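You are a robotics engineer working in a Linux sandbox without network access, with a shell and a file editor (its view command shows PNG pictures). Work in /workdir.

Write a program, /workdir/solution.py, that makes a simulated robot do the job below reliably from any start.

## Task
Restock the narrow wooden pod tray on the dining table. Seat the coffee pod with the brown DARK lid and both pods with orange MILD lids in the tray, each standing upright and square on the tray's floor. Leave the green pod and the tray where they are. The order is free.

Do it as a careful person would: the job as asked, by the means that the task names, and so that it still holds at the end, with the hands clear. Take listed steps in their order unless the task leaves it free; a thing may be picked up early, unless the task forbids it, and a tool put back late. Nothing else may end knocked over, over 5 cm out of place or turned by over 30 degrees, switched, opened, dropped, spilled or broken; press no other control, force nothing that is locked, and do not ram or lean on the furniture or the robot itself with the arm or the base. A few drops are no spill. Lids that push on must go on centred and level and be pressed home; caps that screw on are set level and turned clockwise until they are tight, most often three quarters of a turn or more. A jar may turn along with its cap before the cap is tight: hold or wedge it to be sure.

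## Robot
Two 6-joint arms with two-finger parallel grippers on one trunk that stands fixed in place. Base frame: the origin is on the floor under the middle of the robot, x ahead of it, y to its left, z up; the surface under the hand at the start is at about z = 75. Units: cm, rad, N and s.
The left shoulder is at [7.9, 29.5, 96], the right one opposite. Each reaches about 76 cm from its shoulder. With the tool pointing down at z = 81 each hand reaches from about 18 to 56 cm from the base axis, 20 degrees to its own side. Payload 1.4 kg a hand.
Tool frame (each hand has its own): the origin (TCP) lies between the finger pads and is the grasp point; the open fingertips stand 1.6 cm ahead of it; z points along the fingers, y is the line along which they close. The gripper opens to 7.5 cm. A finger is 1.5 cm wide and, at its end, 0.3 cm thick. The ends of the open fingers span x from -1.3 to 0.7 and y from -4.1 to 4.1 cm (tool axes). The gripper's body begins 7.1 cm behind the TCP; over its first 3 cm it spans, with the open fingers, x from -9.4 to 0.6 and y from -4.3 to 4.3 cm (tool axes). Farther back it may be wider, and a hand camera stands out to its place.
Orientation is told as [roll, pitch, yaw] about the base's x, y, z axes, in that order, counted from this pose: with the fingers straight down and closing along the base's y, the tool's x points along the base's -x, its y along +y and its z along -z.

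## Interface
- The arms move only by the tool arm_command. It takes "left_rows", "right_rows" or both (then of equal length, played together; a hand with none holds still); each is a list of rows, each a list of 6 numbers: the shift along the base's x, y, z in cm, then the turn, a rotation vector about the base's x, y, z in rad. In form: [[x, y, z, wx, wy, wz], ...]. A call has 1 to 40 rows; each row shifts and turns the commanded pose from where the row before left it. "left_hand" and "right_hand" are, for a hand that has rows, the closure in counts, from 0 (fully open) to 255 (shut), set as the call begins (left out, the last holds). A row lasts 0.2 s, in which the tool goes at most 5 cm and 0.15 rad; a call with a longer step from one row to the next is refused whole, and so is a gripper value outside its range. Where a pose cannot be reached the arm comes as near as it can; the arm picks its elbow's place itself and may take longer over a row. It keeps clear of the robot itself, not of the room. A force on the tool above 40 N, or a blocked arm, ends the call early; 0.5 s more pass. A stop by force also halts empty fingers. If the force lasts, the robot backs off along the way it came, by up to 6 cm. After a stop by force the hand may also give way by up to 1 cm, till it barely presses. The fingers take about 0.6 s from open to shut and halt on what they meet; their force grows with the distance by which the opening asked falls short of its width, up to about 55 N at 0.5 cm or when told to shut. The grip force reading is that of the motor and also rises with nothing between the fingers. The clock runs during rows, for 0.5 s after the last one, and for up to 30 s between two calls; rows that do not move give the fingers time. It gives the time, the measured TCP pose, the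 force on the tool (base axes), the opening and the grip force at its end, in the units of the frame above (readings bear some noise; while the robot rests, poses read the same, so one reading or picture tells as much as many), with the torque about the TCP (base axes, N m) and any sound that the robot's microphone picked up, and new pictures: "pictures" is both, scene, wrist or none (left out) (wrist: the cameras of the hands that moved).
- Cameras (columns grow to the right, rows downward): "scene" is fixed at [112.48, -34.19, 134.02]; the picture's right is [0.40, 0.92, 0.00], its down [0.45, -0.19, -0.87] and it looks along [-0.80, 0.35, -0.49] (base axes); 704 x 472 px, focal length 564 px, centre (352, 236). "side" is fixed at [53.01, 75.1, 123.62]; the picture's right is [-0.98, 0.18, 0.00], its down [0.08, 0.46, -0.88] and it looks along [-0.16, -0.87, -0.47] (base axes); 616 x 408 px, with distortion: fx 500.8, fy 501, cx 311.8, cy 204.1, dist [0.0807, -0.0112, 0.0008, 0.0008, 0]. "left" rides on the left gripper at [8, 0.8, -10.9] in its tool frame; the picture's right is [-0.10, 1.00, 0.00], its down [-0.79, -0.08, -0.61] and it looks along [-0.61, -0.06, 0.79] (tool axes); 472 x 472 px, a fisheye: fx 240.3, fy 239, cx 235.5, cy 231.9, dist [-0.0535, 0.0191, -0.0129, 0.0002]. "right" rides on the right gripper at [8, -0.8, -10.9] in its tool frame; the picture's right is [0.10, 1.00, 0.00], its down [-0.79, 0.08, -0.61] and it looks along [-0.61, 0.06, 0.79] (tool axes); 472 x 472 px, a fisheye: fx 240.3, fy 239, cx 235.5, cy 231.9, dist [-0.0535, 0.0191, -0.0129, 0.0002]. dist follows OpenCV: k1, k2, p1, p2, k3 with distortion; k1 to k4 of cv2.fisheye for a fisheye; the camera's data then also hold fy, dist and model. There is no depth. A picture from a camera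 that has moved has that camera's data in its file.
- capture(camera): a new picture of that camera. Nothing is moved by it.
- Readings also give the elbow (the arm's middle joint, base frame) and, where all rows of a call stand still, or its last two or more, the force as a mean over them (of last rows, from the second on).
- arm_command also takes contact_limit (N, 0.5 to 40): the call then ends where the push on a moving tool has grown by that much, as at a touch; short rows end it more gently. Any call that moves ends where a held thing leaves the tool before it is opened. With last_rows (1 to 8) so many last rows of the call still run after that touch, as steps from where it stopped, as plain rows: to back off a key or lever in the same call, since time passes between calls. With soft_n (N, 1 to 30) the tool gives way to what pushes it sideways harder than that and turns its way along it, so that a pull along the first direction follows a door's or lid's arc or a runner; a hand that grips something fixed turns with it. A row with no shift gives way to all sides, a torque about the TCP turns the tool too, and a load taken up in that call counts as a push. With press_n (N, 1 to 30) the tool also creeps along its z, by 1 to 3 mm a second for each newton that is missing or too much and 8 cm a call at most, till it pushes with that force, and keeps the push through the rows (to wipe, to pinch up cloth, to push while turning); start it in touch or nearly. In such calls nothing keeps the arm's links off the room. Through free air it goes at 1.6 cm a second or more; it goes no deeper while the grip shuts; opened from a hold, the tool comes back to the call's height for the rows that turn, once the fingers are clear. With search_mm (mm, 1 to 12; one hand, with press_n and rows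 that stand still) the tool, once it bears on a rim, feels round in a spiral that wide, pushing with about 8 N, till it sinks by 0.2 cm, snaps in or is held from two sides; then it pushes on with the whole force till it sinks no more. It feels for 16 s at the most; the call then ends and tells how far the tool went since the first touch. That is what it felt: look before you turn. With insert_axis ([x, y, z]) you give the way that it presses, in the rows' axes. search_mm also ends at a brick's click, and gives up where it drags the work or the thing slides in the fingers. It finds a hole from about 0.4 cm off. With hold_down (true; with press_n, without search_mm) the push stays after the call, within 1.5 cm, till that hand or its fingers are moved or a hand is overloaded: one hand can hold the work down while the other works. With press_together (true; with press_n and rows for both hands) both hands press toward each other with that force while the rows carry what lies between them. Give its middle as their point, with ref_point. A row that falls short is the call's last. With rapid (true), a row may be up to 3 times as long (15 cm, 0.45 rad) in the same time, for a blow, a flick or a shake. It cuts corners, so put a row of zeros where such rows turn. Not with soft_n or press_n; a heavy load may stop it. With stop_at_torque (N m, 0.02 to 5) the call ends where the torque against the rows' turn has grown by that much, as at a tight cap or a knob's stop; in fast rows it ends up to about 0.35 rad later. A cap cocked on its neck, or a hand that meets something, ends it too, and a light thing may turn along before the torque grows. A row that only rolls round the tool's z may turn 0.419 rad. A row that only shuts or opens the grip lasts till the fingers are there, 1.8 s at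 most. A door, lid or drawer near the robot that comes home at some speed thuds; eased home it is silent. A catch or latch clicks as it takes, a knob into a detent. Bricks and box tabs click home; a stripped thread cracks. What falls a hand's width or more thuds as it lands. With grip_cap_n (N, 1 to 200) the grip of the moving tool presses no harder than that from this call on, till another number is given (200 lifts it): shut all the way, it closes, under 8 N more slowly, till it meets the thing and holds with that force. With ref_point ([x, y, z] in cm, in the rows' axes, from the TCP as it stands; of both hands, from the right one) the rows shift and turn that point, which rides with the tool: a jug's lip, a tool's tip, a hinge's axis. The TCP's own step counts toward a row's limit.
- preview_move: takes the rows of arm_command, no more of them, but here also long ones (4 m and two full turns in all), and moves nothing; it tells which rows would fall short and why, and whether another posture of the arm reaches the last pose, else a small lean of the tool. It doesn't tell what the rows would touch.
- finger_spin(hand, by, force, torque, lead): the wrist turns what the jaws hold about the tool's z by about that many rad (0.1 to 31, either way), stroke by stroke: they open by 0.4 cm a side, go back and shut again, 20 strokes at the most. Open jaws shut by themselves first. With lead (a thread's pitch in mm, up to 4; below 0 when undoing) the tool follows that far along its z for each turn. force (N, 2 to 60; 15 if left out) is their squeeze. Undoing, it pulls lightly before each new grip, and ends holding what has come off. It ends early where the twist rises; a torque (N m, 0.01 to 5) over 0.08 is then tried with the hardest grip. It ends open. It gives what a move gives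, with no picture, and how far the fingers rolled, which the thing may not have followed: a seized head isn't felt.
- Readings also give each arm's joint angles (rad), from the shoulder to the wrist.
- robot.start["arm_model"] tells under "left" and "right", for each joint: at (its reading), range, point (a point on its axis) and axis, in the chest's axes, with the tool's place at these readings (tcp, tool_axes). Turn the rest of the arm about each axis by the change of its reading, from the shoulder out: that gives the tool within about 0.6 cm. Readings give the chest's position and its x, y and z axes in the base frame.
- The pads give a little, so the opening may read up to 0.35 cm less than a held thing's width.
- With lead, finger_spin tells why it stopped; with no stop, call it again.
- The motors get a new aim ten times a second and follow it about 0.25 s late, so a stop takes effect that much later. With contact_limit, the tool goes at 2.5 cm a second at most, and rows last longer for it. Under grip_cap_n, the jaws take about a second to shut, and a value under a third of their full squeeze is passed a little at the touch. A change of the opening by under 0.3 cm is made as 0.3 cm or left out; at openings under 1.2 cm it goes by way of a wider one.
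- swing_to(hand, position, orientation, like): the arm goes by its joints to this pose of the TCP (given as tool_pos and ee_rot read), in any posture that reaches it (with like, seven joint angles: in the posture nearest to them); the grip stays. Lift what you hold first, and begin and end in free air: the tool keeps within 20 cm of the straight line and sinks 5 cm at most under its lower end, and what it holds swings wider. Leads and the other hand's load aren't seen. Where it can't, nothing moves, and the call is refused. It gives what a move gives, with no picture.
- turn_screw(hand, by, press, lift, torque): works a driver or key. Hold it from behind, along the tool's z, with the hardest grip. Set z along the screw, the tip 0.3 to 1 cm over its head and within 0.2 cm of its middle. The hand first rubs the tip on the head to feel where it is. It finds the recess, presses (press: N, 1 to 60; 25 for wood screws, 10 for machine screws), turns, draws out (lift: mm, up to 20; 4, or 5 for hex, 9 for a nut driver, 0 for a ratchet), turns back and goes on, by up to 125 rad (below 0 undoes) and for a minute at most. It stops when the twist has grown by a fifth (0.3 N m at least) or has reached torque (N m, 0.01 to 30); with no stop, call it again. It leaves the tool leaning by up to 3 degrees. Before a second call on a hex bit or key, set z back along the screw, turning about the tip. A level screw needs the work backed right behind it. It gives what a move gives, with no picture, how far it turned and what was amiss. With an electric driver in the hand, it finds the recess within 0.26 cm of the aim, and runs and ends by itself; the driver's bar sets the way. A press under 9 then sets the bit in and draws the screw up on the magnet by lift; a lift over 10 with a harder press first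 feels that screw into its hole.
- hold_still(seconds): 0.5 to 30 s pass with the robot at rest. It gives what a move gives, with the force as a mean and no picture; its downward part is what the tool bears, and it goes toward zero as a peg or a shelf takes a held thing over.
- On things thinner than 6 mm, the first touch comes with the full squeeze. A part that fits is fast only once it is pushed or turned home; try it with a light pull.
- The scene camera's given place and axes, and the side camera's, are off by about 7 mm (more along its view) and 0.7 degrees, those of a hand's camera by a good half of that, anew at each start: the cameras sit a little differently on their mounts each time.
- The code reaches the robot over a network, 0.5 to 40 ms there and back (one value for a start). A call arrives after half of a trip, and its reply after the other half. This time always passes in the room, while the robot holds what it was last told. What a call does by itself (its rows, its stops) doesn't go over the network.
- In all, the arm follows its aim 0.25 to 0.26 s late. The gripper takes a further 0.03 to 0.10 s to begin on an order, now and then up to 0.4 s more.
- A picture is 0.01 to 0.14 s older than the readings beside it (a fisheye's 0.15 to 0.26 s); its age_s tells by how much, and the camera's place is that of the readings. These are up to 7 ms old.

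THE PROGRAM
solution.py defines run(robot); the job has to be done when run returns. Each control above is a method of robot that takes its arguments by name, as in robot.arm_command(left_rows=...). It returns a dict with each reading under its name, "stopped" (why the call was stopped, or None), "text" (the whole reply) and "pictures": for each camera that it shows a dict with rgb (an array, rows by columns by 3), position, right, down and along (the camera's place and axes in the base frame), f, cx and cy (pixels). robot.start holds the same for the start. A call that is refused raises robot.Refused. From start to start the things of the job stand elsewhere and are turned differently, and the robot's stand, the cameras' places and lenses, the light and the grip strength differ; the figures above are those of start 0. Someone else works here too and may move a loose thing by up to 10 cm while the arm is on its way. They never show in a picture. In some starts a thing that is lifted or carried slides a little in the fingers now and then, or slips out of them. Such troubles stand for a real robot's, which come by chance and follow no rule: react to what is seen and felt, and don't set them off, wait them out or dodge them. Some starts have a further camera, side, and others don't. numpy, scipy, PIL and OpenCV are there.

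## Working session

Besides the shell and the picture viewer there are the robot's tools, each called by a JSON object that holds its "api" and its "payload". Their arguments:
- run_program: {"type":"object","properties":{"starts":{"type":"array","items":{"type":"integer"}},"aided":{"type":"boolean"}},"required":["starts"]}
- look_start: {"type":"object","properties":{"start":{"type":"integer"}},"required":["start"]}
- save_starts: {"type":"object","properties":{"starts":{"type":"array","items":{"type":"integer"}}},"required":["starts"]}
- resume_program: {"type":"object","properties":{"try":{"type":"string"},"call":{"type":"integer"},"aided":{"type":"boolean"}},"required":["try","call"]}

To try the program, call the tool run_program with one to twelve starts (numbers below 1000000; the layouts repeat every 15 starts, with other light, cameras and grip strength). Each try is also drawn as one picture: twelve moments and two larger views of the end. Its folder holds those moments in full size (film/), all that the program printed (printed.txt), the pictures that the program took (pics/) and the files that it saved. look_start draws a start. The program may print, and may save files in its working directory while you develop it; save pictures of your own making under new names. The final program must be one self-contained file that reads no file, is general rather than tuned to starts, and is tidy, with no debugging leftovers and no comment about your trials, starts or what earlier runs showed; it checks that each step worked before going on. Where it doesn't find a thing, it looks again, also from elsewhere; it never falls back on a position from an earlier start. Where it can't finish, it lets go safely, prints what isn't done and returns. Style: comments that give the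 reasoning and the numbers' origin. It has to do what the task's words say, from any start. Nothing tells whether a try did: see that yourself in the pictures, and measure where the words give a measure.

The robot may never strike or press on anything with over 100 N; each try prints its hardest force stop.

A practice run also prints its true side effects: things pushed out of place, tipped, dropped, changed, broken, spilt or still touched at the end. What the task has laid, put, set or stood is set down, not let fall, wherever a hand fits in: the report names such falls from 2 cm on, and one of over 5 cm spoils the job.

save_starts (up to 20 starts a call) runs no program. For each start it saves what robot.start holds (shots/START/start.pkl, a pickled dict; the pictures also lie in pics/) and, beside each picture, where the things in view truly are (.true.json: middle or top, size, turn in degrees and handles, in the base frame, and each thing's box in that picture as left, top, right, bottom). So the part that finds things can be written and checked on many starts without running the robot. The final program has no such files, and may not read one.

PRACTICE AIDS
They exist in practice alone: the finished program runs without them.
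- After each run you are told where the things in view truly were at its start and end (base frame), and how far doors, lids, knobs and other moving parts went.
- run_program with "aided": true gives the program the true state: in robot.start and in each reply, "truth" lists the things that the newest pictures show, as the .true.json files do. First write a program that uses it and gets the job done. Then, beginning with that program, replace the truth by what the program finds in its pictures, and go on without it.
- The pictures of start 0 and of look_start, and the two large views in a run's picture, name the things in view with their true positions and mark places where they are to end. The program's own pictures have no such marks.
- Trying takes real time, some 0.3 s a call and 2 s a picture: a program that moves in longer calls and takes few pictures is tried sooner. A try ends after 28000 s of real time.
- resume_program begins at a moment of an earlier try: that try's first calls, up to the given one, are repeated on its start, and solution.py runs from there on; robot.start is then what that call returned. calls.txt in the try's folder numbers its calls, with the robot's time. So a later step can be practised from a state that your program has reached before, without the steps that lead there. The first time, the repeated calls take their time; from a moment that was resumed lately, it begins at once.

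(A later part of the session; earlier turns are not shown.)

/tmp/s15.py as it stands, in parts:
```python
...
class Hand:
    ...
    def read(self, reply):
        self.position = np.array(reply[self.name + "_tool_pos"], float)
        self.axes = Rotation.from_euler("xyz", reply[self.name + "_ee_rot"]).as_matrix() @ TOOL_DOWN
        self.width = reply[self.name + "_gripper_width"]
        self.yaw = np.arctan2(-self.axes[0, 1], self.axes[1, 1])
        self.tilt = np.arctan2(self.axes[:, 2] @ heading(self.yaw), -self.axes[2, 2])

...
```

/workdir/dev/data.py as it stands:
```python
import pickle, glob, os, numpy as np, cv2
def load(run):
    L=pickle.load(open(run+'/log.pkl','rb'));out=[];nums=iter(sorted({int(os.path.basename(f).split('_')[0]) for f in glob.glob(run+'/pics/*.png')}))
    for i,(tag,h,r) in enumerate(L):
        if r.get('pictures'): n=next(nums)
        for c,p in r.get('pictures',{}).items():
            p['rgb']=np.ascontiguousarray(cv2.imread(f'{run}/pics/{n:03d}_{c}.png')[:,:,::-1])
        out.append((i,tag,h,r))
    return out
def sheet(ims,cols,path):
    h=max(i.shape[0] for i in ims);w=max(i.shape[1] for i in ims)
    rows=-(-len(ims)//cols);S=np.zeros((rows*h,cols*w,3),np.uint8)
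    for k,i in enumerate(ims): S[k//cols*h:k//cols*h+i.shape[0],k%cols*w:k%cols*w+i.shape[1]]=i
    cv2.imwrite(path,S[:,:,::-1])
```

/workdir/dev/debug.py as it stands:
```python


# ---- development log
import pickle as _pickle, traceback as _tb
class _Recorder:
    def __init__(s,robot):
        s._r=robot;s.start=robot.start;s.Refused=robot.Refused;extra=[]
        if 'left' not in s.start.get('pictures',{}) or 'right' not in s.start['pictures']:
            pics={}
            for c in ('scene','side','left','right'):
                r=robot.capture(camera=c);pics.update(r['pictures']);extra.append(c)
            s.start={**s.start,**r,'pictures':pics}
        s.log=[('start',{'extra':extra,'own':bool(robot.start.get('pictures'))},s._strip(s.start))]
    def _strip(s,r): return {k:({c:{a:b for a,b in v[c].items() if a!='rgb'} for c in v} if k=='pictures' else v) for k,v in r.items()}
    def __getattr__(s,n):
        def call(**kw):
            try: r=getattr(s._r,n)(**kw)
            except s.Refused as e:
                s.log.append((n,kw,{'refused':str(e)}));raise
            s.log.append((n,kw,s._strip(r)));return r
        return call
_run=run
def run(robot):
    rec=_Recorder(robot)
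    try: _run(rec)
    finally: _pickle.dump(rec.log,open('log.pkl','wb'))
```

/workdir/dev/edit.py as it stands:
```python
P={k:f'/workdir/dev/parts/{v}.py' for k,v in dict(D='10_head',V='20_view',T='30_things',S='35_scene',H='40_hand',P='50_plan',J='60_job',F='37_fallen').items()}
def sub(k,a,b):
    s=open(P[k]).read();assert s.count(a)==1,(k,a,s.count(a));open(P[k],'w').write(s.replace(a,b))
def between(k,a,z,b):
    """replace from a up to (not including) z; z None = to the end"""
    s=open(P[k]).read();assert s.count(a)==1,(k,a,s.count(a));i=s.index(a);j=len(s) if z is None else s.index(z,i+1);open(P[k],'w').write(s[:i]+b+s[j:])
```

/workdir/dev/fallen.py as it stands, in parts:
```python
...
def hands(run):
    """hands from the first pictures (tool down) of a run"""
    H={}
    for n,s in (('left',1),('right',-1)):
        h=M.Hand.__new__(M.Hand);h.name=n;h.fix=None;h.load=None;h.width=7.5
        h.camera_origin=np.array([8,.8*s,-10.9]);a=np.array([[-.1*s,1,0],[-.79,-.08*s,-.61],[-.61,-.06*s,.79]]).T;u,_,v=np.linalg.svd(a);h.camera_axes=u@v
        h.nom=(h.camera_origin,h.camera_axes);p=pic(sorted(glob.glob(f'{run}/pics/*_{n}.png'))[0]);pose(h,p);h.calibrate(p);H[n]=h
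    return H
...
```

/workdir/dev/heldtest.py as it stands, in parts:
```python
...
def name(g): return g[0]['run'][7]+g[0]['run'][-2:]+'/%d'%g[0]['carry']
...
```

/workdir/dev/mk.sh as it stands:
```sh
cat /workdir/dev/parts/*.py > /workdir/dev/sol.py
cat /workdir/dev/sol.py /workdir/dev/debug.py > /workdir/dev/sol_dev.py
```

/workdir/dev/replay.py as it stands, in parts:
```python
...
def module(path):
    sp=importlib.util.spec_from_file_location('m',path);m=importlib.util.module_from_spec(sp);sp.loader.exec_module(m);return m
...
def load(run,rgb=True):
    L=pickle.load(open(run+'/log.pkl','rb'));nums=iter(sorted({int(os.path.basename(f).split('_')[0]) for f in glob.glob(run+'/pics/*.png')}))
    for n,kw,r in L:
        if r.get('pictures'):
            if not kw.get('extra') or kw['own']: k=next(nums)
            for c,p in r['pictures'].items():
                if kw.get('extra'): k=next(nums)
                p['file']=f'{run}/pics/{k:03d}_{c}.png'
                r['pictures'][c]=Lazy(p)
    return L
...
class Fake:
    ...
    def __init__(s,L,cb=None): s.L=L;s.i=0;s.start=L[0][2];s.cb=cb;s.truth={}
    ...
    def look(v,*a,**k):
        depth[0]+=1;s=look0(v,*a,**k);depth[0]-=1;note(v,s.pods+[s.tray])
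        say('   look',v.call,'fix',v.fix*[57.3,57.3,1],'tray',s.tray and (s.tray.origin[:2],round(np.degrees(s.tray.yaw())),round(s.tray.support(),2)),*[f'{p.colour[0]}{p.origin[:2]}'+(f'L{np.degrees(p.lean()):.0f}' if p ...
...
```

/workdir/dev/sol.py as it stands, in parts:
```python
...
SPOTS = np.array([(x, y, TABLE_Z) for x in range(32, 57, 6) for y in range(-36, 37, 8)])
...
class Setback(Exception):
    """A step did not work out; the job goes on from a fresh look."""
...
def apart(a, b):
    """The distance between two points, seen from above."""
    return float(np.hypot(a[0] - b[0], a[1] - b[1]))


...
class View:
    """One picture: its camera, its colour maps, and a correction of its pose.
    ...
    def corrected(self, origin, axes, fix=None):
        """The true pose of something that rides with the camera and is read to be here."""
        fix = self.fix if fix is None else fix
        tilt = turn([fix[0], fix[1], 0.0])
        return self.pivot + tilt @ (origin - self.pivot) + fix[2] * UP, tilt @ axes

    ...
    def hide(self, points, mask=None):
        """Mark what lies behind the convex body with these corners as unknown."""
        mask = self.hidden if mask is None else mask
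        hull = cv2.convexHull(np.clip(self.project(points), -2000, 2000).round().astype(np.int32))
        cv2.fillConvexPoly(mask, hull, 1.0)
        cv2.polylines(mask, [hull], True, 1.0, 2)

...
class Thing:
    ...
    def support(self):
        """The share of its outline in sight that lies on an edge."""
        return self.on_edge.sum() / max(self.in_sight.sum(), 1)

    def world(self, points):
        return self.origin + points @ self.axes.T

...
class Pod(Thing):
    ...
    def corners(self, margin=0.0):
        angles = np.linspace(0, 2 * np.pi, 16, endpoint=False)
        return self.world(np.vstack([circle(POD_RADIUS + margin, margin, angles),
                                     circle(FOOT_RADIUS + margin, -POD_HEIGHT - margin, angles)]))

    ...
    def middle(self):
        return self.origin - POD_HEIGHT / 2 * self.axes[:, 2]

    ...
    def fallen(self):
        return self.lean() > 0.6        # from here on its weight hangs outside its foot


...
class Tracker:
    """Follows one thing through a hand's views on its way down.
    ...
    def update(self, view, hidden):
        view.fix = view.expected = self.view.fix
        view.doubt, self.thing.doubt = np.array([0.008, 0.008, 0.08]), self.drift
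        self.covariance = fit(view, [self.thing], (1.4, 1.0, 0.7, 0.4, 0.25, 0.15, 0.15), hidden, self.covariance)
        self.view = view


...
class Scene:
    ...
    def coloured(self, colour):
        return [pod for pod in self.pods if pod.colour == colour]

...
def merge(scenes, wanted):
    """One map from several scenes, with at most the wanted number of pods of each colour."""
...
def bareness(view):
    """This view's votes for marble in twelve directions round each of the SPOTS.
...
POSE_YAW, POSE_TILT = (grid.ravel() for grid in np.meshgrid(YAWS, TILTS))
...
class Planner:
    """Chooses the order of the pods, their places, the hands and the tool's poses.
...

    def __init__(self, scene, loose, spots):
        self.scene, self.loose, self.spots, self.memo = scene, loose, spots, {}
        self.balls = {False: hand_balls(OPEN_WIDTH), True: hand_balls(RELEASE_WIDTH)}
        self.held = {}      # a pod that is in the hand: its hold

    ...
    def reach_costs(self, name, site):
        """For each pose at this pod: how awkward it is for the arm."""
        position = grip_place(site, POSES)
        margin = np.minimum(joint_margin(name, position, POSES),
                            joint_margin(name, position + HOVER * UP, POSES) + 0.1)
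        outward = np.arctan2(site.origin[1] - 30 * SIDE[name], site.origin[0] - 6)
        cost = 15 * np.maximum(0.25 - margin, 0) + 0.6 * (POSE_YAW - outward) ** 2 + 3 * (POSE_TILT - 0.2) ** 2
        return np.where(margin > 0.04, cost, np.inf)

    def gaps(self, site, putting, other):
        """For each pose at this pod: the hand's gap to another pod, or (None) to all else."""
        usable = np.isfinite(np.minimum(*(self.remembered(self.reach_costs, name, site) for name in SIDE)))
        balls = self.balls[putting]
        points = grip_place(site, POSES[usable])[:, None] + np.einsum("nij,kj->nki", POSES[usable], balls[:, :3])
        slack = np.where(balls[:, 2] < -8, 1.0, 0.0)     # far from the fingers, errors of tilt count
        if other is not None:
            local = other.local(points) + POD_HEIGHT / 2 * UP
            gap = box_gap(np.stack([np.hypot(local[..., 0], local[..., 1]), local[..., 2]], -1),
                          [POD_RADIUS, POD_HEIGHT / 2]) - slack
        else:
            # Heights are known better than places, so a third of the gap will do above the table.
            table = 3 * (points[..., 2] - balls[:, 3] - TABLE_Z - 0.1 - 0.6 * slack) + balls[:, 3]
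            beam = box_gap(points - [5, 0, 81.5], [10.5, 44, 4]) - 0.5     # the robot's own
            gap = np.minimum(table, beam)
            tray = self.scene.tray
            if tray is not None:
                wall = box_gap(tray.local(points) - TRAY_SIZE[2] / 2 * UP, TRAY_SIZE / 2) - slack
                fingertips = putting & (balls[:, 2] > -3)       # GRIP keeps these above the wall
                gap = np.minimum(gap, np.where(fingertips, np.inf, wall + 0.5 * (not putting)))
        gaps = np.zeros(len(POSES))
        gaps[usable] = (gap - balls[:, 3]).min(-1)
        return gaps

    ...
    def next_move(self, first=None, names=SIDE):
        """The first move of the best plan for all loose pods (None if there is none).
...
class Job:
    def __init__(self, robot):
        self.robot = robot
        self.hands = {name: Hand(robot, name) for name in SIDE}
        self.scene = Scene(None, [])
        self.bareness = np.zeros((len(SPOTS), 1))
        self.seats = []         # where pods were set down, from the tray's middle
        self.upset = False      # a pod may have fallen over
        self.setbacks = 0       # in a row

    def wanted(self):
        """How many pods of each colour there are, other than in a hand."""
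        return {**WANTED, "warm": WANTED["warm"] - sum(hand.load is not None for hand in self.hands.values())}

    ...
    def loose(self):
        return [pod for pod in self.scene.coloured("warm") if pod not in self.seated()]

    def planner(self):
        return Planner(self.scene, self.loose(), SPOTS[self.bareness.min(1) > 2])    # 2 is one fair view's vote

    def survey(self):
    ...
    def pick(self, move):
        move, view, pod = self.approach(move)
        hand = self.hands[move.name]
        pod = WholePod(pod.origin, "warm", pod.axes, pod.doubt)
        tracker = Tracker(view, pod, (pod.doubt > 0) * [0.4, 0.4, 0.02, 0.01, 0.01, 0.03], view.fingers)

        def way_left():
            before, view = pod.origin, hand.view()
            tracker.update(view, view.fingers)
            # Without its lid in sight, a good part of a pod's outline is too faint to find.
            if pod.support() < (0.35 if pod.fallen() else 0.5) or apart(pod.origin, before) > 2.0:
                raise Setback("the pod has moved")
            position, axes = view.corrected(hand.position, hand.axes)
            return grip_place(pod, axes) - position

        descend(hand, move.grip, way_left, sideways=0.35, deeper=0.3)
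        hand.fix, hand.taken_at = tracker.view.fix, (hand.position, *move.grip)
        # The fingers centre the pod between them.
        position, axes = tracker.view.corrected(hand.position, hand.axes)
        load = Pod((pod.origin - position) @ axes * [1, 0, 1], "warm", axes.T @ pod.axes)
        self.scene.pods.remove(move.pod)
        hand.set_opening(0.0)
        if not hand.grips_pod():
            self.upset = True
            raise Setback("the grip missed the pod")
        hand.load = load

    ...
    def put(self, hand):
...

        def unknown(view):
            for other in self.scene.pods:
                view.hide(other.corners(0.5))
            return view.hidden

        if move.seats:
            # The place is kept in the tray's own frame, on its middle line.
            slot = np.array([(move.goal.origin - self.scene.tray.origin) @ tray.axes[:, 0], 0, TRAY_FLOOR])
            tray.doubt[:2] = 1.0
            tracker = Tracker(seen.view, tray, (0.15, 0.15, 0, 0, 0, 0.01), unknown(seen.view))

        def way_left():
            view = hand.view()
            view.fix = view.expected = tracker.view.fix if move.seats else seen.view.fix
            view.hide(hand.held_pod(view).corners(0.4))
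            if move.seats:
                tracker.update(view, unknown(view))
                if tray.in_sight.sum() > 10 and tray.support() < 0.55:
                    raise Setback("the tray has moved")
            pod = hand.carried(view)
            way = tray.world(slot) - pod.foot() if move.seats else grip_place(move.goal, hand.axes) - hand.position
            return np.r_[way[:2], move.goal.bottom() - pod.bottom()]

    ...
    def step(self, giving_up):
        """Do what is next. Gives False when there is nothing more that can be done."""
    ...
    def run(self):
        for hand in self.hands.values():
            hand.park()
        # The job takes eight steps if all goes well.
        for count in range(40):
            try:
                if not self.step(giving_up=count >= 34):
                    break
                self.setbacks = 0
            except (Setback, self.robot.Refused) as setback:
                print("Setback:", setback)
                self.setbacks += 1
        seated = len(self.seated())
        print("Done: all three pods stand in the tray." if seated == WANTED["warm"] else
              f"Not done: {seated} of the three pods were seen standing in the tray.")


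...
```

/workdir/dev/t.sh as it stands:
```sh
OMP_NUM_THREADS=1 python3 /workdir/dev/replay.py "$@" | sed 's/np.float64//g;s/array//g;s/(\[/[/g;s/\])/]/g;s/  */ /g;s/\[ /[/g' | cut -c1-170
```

```bash
cd /workdir && python3 - <<'EOF'
s=open('dev/replay.py').read()
s=s.replace("                p['file']=","                while not os.path.exists(f'{run}/pics/{k:03d}_{c}.png'): k=next(nums)\n                p['file']=")
open('dev/replay.py','w').write(s)
EOF
time (UPTO=520 CODE=/tmp/s15.py timeout 560 sh dev/t.sh runs/015_start31 0 520 > /tmp/t.txt); grep -n "PRINT\|END\|plan" /tmp/t.txt | cut -c1-130
```

```text
7:8 plan ('right', (0.3), [34.7 , -27.85, 79.6 ], [45.4, -4.7, 80.1], [7., 10., 30., 10.])
10:11 plan ('right', (0.3), [35.09, -27.89, 79.59], [45.9 , -4.92, 80.1 ], [7., 10., 30., 10.])
32:28 plan ('right', (0.3), [34.8 , -28.21, 88.45], [45.9 , -4.92, 80.1 ], [-150., -40., 30., 10.])
44:31 plan ('right', (0.0), [46.34, -4.88, 88.9 ], [46.12, -5.7 , 80.1 ], [-150., -40., 30., 10.])
46:34 PRINT Setback: the pod slipped out
75:70 plan ('left', (10.9), [43.66, 3.16, 77.79], [43.61, 10.27, 80.1 ], [-90., 50., -112., -30.])
78:73 plan ('left', (10.9), [43.84, 2.82, 77.78], [43.56, 9.82, 80.1 ], [-90., 50., -112., -30.])
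92:91 PRINT Setback: the pod slipped out
121:129 plan ('left', (10.3), [43.84, 2.6 , 77.79], [45.09, 10.2 , 80.1 ], [-90., 50., -112., -30.])
124:132 plan ('left', (10.2), [43.88, 2.2 , 77.78], [44.93, 9.61, 80.1 ], [-90., 50., -120., -30.])
141:154 PRINT Setback: the pod has moved
170:191 plan ('left', (10.2), [44.36, 2.56, 77.79], [45.14, 10.18, 80.1 ], [-90., 50., -112., -30.])
174:194 plan ('left', (10.4), [44.23, 2.19, 77.79], [44.92, 9.56, 80.1 ], [-90., 50., -120., -30.])
193:218 PRINT Setback: the left hand met something on its way down
221:255 plan ('left', (10.9), [44.32, 2.66, 77.79], [44.87, 10.2 , 80.1 ], [-90., 50., -112., -30.])
224:258 plan ('left', (10.8), [44.19, 2.23, 77.78], [44.74, 9.61, 80.1 ], [-90., 50., -112., -30.])
243:282 PRINT Setback: the left hand met something on its way down
272:319 plan ('left', (0.1), [35.11, 16.82, 79.6 ], [44.46, 10.36, 80.1 ], [-22., 10., -30., 10.])
275:322 plan ('left', (0.1), [35.38, 16.58, 79.62], [44.8 , 10.24, 80.1 ], [-22., 10., -30., 10.])
292:339 plan ('left', (0.1), [35.09, 16.72, 88.38], [44.8 , 10.24, 80.1 ], [-150., -40., -30., 10.])
296:342 plan ('left', (0.0), [45.12, 10.23, 89.03], [44.65, 10.01, 80.1 ], [-150., -40., -30., 10.])
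343:400 plan ('left', (11.0), [44.04, 2.75, 77.79], [43.48, 2.62, 80.1 ], [-90., 50., -128., -30.])
346:403 plan ('left', (11.5), [43.95, 2.32, 77.76], [43.31, 1.94, 80.1 ], [-90., 50., -128., -30.])
355:413 PRINT Setback: the pod has moved
383:449 plan ('left', (11.0), [44.02, 2.75, 77.79], [43.41, 2.62, 80.1 ], [-90., 50., -128., -30.])
386:452 plan ('left', (11.5), [44. , 2.24, 77.76], [43.36, 1.74, 80.1 ], [-90., 45., -135., -35.])
397:465 PRINT Setback: the pod has moved
425:501 plan ('left', (11.0), [44.02, 2.76, 77.79], [43.4 , 2.64, 80.1 ], [-90., 50., -128., -30.])
428:504 plan ('left', (11.4), [44.02, 2.35, 77.78], [43.37, 1.89, 80.1 ], [-90., 50., -135., -30.])
437:514 PRINT Setback: the pod has moved
439:END enough
real	4m23.863s
user	4m18.718s
sys	0m7.051s
```

```bash
cd /workdir && sed -n '345,355p;386,397p' /tmp/t.txt | cut -c1-130; python3 - <<'EOF'
import sys;sys.path.insert(0,'dev')
from replay import *
L=load('runs/015_start31')
sheet([L[i][2]['pictures']['left']['rgb'] for i in (403,407,410,413,86,465)],3,'dev/m0.png')
EOF
```

```text
403 look 403 fix [-1.07 -0.45 0.06] tray ([43.3 , 1.92], 83, (0.99)) w[44.61 9.68] g[47.13 -19.21] w[43.94 2.3 ]L83
403 plan ('left', (11.5), [43.95, 2.32, 77.76], [43.31, 1.94, 80.1 ], [-90., 50., -128., -30.])
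403 fit WholePod [43.81 2.28 77.76] sup 0.78 n 58 lean 83 fix [-0.61 0.19 0.14]
404 fit WholePod [43.81 2.3 77.76] sup 0.77 n 57 lean 83 fix [-0.6 0.19 0.15]
405 l cmd [-0.29 -0.63 -4.46] got [-0.03 -0.69 -4.12] at [44.05 3.23 84.32] F [-2.6, 0.5, 1.0] w 7.49 
407 fit WholePod [43.87 2.3 77.76] sup 0.72 n 53 lean 83 fix [-0.7 0.12 0.12]
408 l cmd [-0.17 0.06 -3.12] got [-0.02 -0.07 -2.94] at [44.02 3.16 81.38] F [0.3, 0.8, 2.3] w 7.49 
410 fit WholePod [43.92 2.39 77.76] sup 0.50 n 20 lean 83 fix [-0.65 0.08 0.1 ]
411 l cmd [-0.09 0.23 -1.95] got [-0.25 0.08 -2.1 ] at [43.76 3.24 79.27] F [0.2, 1.4, 1.9] w 7.49 
413 fit WholePod [43.81 2.39 77.76] sup 0.07 n 3 lean 83 fix [-0.66 0.17 0.11]
413 PRINT Setback: the pod has moved
452 plan ('left', (11.5), [44. , 2.24, 77.76], [43.36, 1.74, 80.1 ], [-90., 45., -135., -35.])
452 fit WholePod [43.82 2.29 77.77] sup 0.82 n 61 lean 83 fix [-0.62 0.18 0.12]
453 fit WholePod [43.82 2.29 77.77] sup 0.78 n 58 lean 83 fix [-0.68 0.18 0.12]
454 l cmd [-0.32 -0.59 -4.43] got [-0.15 -0.77 -4.04] at [43.98 3.11 84.41] F [0.1, 1.4, 2.7] w 7.49 
456 fit WholePod [43.86 2.37 77.77] sup 0.73 n 54 lean 83 fix [-0.64 0.12 0.12]
457 l cmd [-0.11 0.23 -3.12] got [-0.15 0.04 -3.12] at [43.82 3.15 81.28] F [-1.6, 1.0, 1.6] w 7.49 
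459 fit WholePod [43.89 2.34 77.77] sup 0.50 n 20 lean 83 fix [-0.69 0.11 0.1 ]
460 l cmd [0.08 0.15 -1.75] got [0.04 0.17 -1.74] at [43.86 3.32 79.53] F [-0.2, 0.3, 1.0] w 7.49 
462 fit WholePod [44.01 2.43 77.77] sup 0.40 n 16 lean 83 fix [-0.64 0.03 0.12]
463 l cmd [0.15 0.07 -1.41] got [0.12 0. -0.92] at [43.98 3.32 78.6 ] F [-1.2, 0.9, 4.6] w 7.49 
465 fit WholePod [44.01 2.47 77.77] sup 0.23 n 9 lean 83 fix [-0.65 0.04 0.15]
465 PRINT Setback: the pod has moved
```

View /workdir/dev/m0.png

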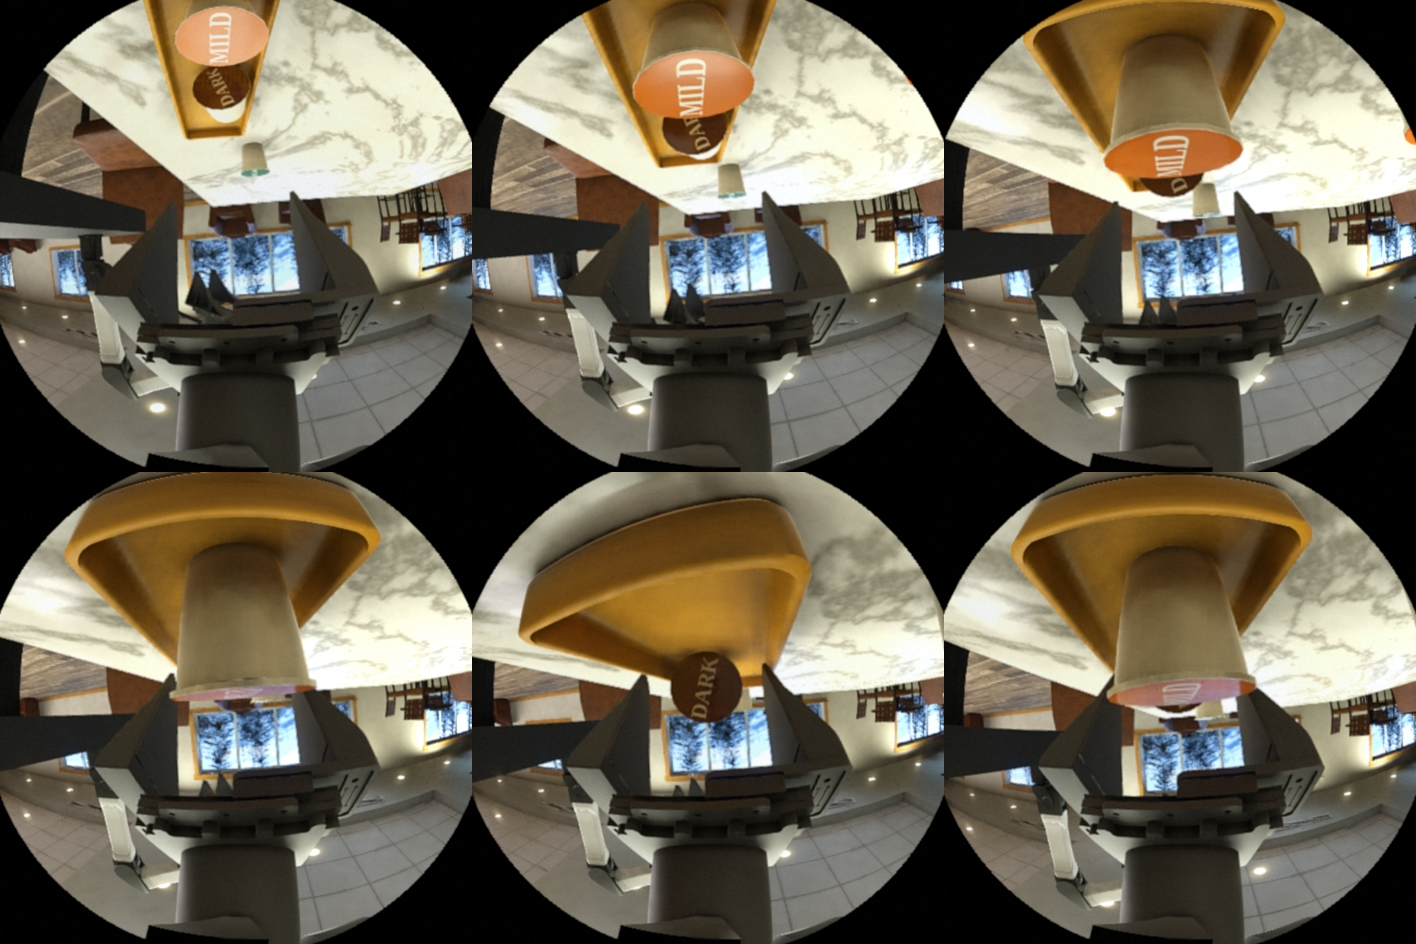

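```bash
cd /workdir && python3 - <<'EOF'
import sys; sys.path.insert(0,'dev')
from edit import *
sub('P','np.where(fingertips, np.inf, wall + 0.5 * (not putting))','np.where(fingertips, np.inf, wall)')
sub('P','''    def __init__(self, scene, loose, spots):
        self.scene, self.loose, self.spots, self.memo = scene, loose, spots, {}
''','''    def __init__(self, scene, loose, spots, failures):
        self.scene, self.loose, self.spots, self.failures, self.memo = scene, loose, spots, failures, {}
''')
sub('P','''        return np.where(margin > 0.04, cost, np.inf)
''','''        for holder, place, yaw, tilt in self.failures:      # try another way than one that failed here
            if holder == name and apart(place, site.origin) < 4.0:
                cost += 4 * np.exp(-((POSE_YAW - yaw) ** 2 + (POSE_TILT - tilt) ** 2) / 0.25 ** 2)
        return np.where(margin > 0.04, cost, np.inf)
''')
between('J','''        self.setbacks = 0       # in a row''','    def wanted','''        self.setbacks = 0       # in a row
        self.failures = []      # the hand, its place, yaw and tilt at each setback

''')
sub('J','''        return Planner(self.scene, self.loose(), SPOTS[self.bareness.min(1) > 2])    # 2 is one fair view's vote
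''','''        bare = self.bareness.min(1) > 2         # the vote of one fair view
        return Planner(self.scene, self.loose(), SPOTS[bare], self.failures)
''')
between('J','''        tracker = Tracker(view, pod, (pod.doubt > 0)''','''            position, axes = view.corrected(hand.position, hand.axes)
            return grip_place''','''
        def unknown(view):
            hidden, eye = view.fingers.copy(), view.eye()
            for other in self.scene.pods:
                if other is not move.pod and apart(other.middle(), eye) < apart(pod.middle(), eye):
                    view.hide(other.corners(0.2), hidden)
            return hidden

        tracker = Tracker(view, pod, (pod.doubt > 0) * [0.4, 0.4, 0.02, 0.01, 0.01, 0.03], unknown(view))

        def way_left():
            before, view = pod.origin, hand.view()
            view.fix = tracker.view.fix
            tracker.update(view, unknown(view))
            # Without its lid in sight, a good part of a pod's outline is too faint to find.
            if pod.belied(0.35 if pod.fallen() else 0.5) or apart(pod.origin, before) > 2.0:
                raise Setback("the pod has moved")
''')
sub('J','if tray.in_sight.sum() > 10 and tray.support() < 0.55:','if tray.belied(0.5):')
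sub('T','''    def world(self, points):''','''    def belied(self, support):
        """Is enough of its outline in sight to tell, and has it less than this support?"""
        return self.in_sight.sum() > 10 and self.support() < support

    def world(self, points):''')
between('J','''        # The job takes eight steps''','''        seated = len(''','''        # The job takes eight steps if all goes well; a fallen pod adds up to seven.
        giving_up = False
        for count in range(32):
            giving_up |= count >= 27 or self.setbacks > 7
            try:
                if not self.step(giving_up):
                    break
                self.setbacks = 0
            except (Setback, self.robot.Refused) as setback:
                print("Setback:", setback)
                self.setbacks += 1
                self.failures += [(hand.name, hand.position, hand.yaw, hand.tilt)
                                  for hand in self.hands.values() if not hand.parked]
''')
EOF
sh dev/mk.sh; cat > dev/tplan3.py <<'EOF'
import sys,pickle,glob,json,time;sys.path.insert(0,'/workdir/dev')
import numpy as np
from replay import module
from multiprocessing import Pool
M=module('/workdir/dev/sol.py')
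def one(s):
    d=pickle.load(open(f'/workdir/shots/{s}/start.pkl','rb'));V=[M.View(d['pictures'][c]) for c in('scene','side')];S=[M.look(v) for v in V];W=M.merge(S,M.WANTED)
    spots=M.SPOTS[sum(map(M.bareness,V)).min(1)>2];loose=W.coloured('warm');out=f'{s} n={len(loose)} spots {len(spots)} x>={spots[:,0].min():.0f} '
    while loose:
        m=M.Planner(W,loose,spots,[]).next_move()
        if m is None: out+='NONE';break
        out+=f'| {m.name[0]} {m.cost:.1f} {"" if m.seats else "HALT"} {np.degrees([*m.grip,*m.put]).round().astype(int).tolist()} '
        W.pods.remove(m.pod);loose.remove(m.pod);W.pods.append(m.goal)
        if not m.seats: loose.append(m.goal)
    return out
with Pool(2) as p: print(*p.map(one,range(15)),sep='\n')
EOF
OMP_NUM_THREADS=1 python3 dev/tplan3.py; grep -n "capture\|" runs/015_start31/calls.txt | sed -n '36,56p' | cut -d: -f2 | tr '\n' ';'
```

```text
0 n=3 spots 14 x>=38 | r 0.2  [15, 15, 38, 15] | l 0.9  [0, 30, -38, 30] | l 0.2  [-15, 10, -38, 10] 
1 n=3 spots 15 x>=38 | r 0.3  [0, 10, 30, 10] | l 0.1  [-22, 10, -30, 10] | l 0.3  [-22, 20, -45, 20] 
2 n=3 spots 9 x>=44 | l 0.3  [-30, 20, -45, 20] | l 1.6  [-22, 40, -30, 40] | r 0.2  [15, 15, 30, 15] 
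3 n=3 spots 16 x>=32 | r 0.4  [15, 15, 30, 15] | l 0.2  [-15, 10, -45, 10] | l 0.1  [-30, 15, -38, 15] 
4 n=3 spots 9 x>=32 | l 0.2  [-15, 10, -38, 10] | r 0.1  [15, 10, 30, 10] | l 0.9  [-15, 30, -45, 30] 
5 n=3 spots 19 x>=38 | l 2.8  [-45, 45, -53, 45] | l 2.9  [-22, 50, -38, 50] | r 0.3  [0, 20, 22, 20] 
6 n=3 spots 21 x>=32 | l 0.4  [7, 20, -15, 20] | r 0.6  [60, 25, 30, 25] | l 0.9  [-82, 25, -60, 25] 
7 n=3 spots 22 x>=38 | l 1.2  [-45, 35, -22, 35] | l 0.4  [7, 20, -7, 20] | l 1.0  [-15, 30, -53, 30] 
8 n=3 spots 23 x>=38 | r 0.9  [7, 30, 22, 30] | l 1.7  [-22, 40, -38, 40] | l 0.9  [-7, 30, -38, 30] 
9 n=3 spots 11 x>=38 | l 2.2  [-22, 45, -22, 45] | r 0.9  [0, 30, 22, 30] | r 1.8  [38, 40, 45, 40] 
10 n=3 spots 8 x>=44 | l 5.8  [-30, 55, -45, 55] | l 0.4  [-22, 20, -45, 20] | r 0.4  [60, 10, 30, 10] 
11 n=3 spots 25 x>=32 | l 0.7  [-22, 25, -60, 25] | r 0.1  [38, 10, 22, 10] | r 0.4  [-38, 5, 22, 5] 
12 n=3 spots 9 x>=38 | l 0.1  [-30, 10, -45, 10] | r 0.1  [22, 10, 38, 10] | l 0.4  [-7, 20, -22, 20] 
13 n=3 spots 17 x>=38 | l 0.1  [-38, 10, -45, 10] | r 0.2  [22, 10, 38, 10] | l 0.3  [-15, 20, -30, 20] 
14 n=3 spots 10 x>=44 | r 0.3  [0, 10, 38, 10] | l 1.2  [-15, 35, -22, 35] | l 0.6  [-22, 25, -15, 25] 
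36 56.8 s arm_command;37 62.5 s arm_command;38 62.5 s capture;39 62.5 s capture;40 63.5 s hold_still;41 64.6 s hold_still;42 64.6 s capture;43 66.1 s arm_command;44 67.5 s arm_command;45 67.5 s capture;46 67.5 s capture;47 67.6 s capture;48 68.6 s hold_still;49 68.7 s capture;50 74.5 s arm_command;51 74.5 s capture;52 74.6 s capture;53 75.6 s hold_still;54 75.6 s capture;55 79.7 s arm_command;56 80.7 s hold_still;
```

```bash
cd /workdir; ls; ls dev dev/parts; sh dev/mk.sh; wc dev/sol.py; cp dev/sol.py solution.py; python3 -c "import ast;ast.parse(open('solution.py').read())"
```

```text
dev
pics
runs
shots
solution.py
start0
dev:
aided1.py
bench.py
bench0.py
bench1.py
bench2.py
col.py
col2.py
data.py
debug.py
edit.py
f1.py
f2.py
f3.py
f4.py
f5.py
fallen.py
fing.py
geo.py
heldset.py
heldtest.py
heldtest2.py
inhand.py
kin.py
lg.py
m0.png
m1.png
m2.py
m3.py
mk.sh
parts
parts_007
rep.py
replay.py
rows.pkl
show.py
sol.py
sol_013.py
sol_dev.py
summ.py
t.sh
tcal.py
theld.py
tlook.py
tplan.py
tplan2.py
tplan3.py
tshots.py
v1.py
x_drop.py
x_drop2.py
x_slip.py
x_slip2.py

dev/parts:
10_head.py
20_view.py
30_things.py
35_scene.py
37_fallen.py
40_hand.py
50_plan.py
60_job.py
 1537 10198 77321 dev/sol.py
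```

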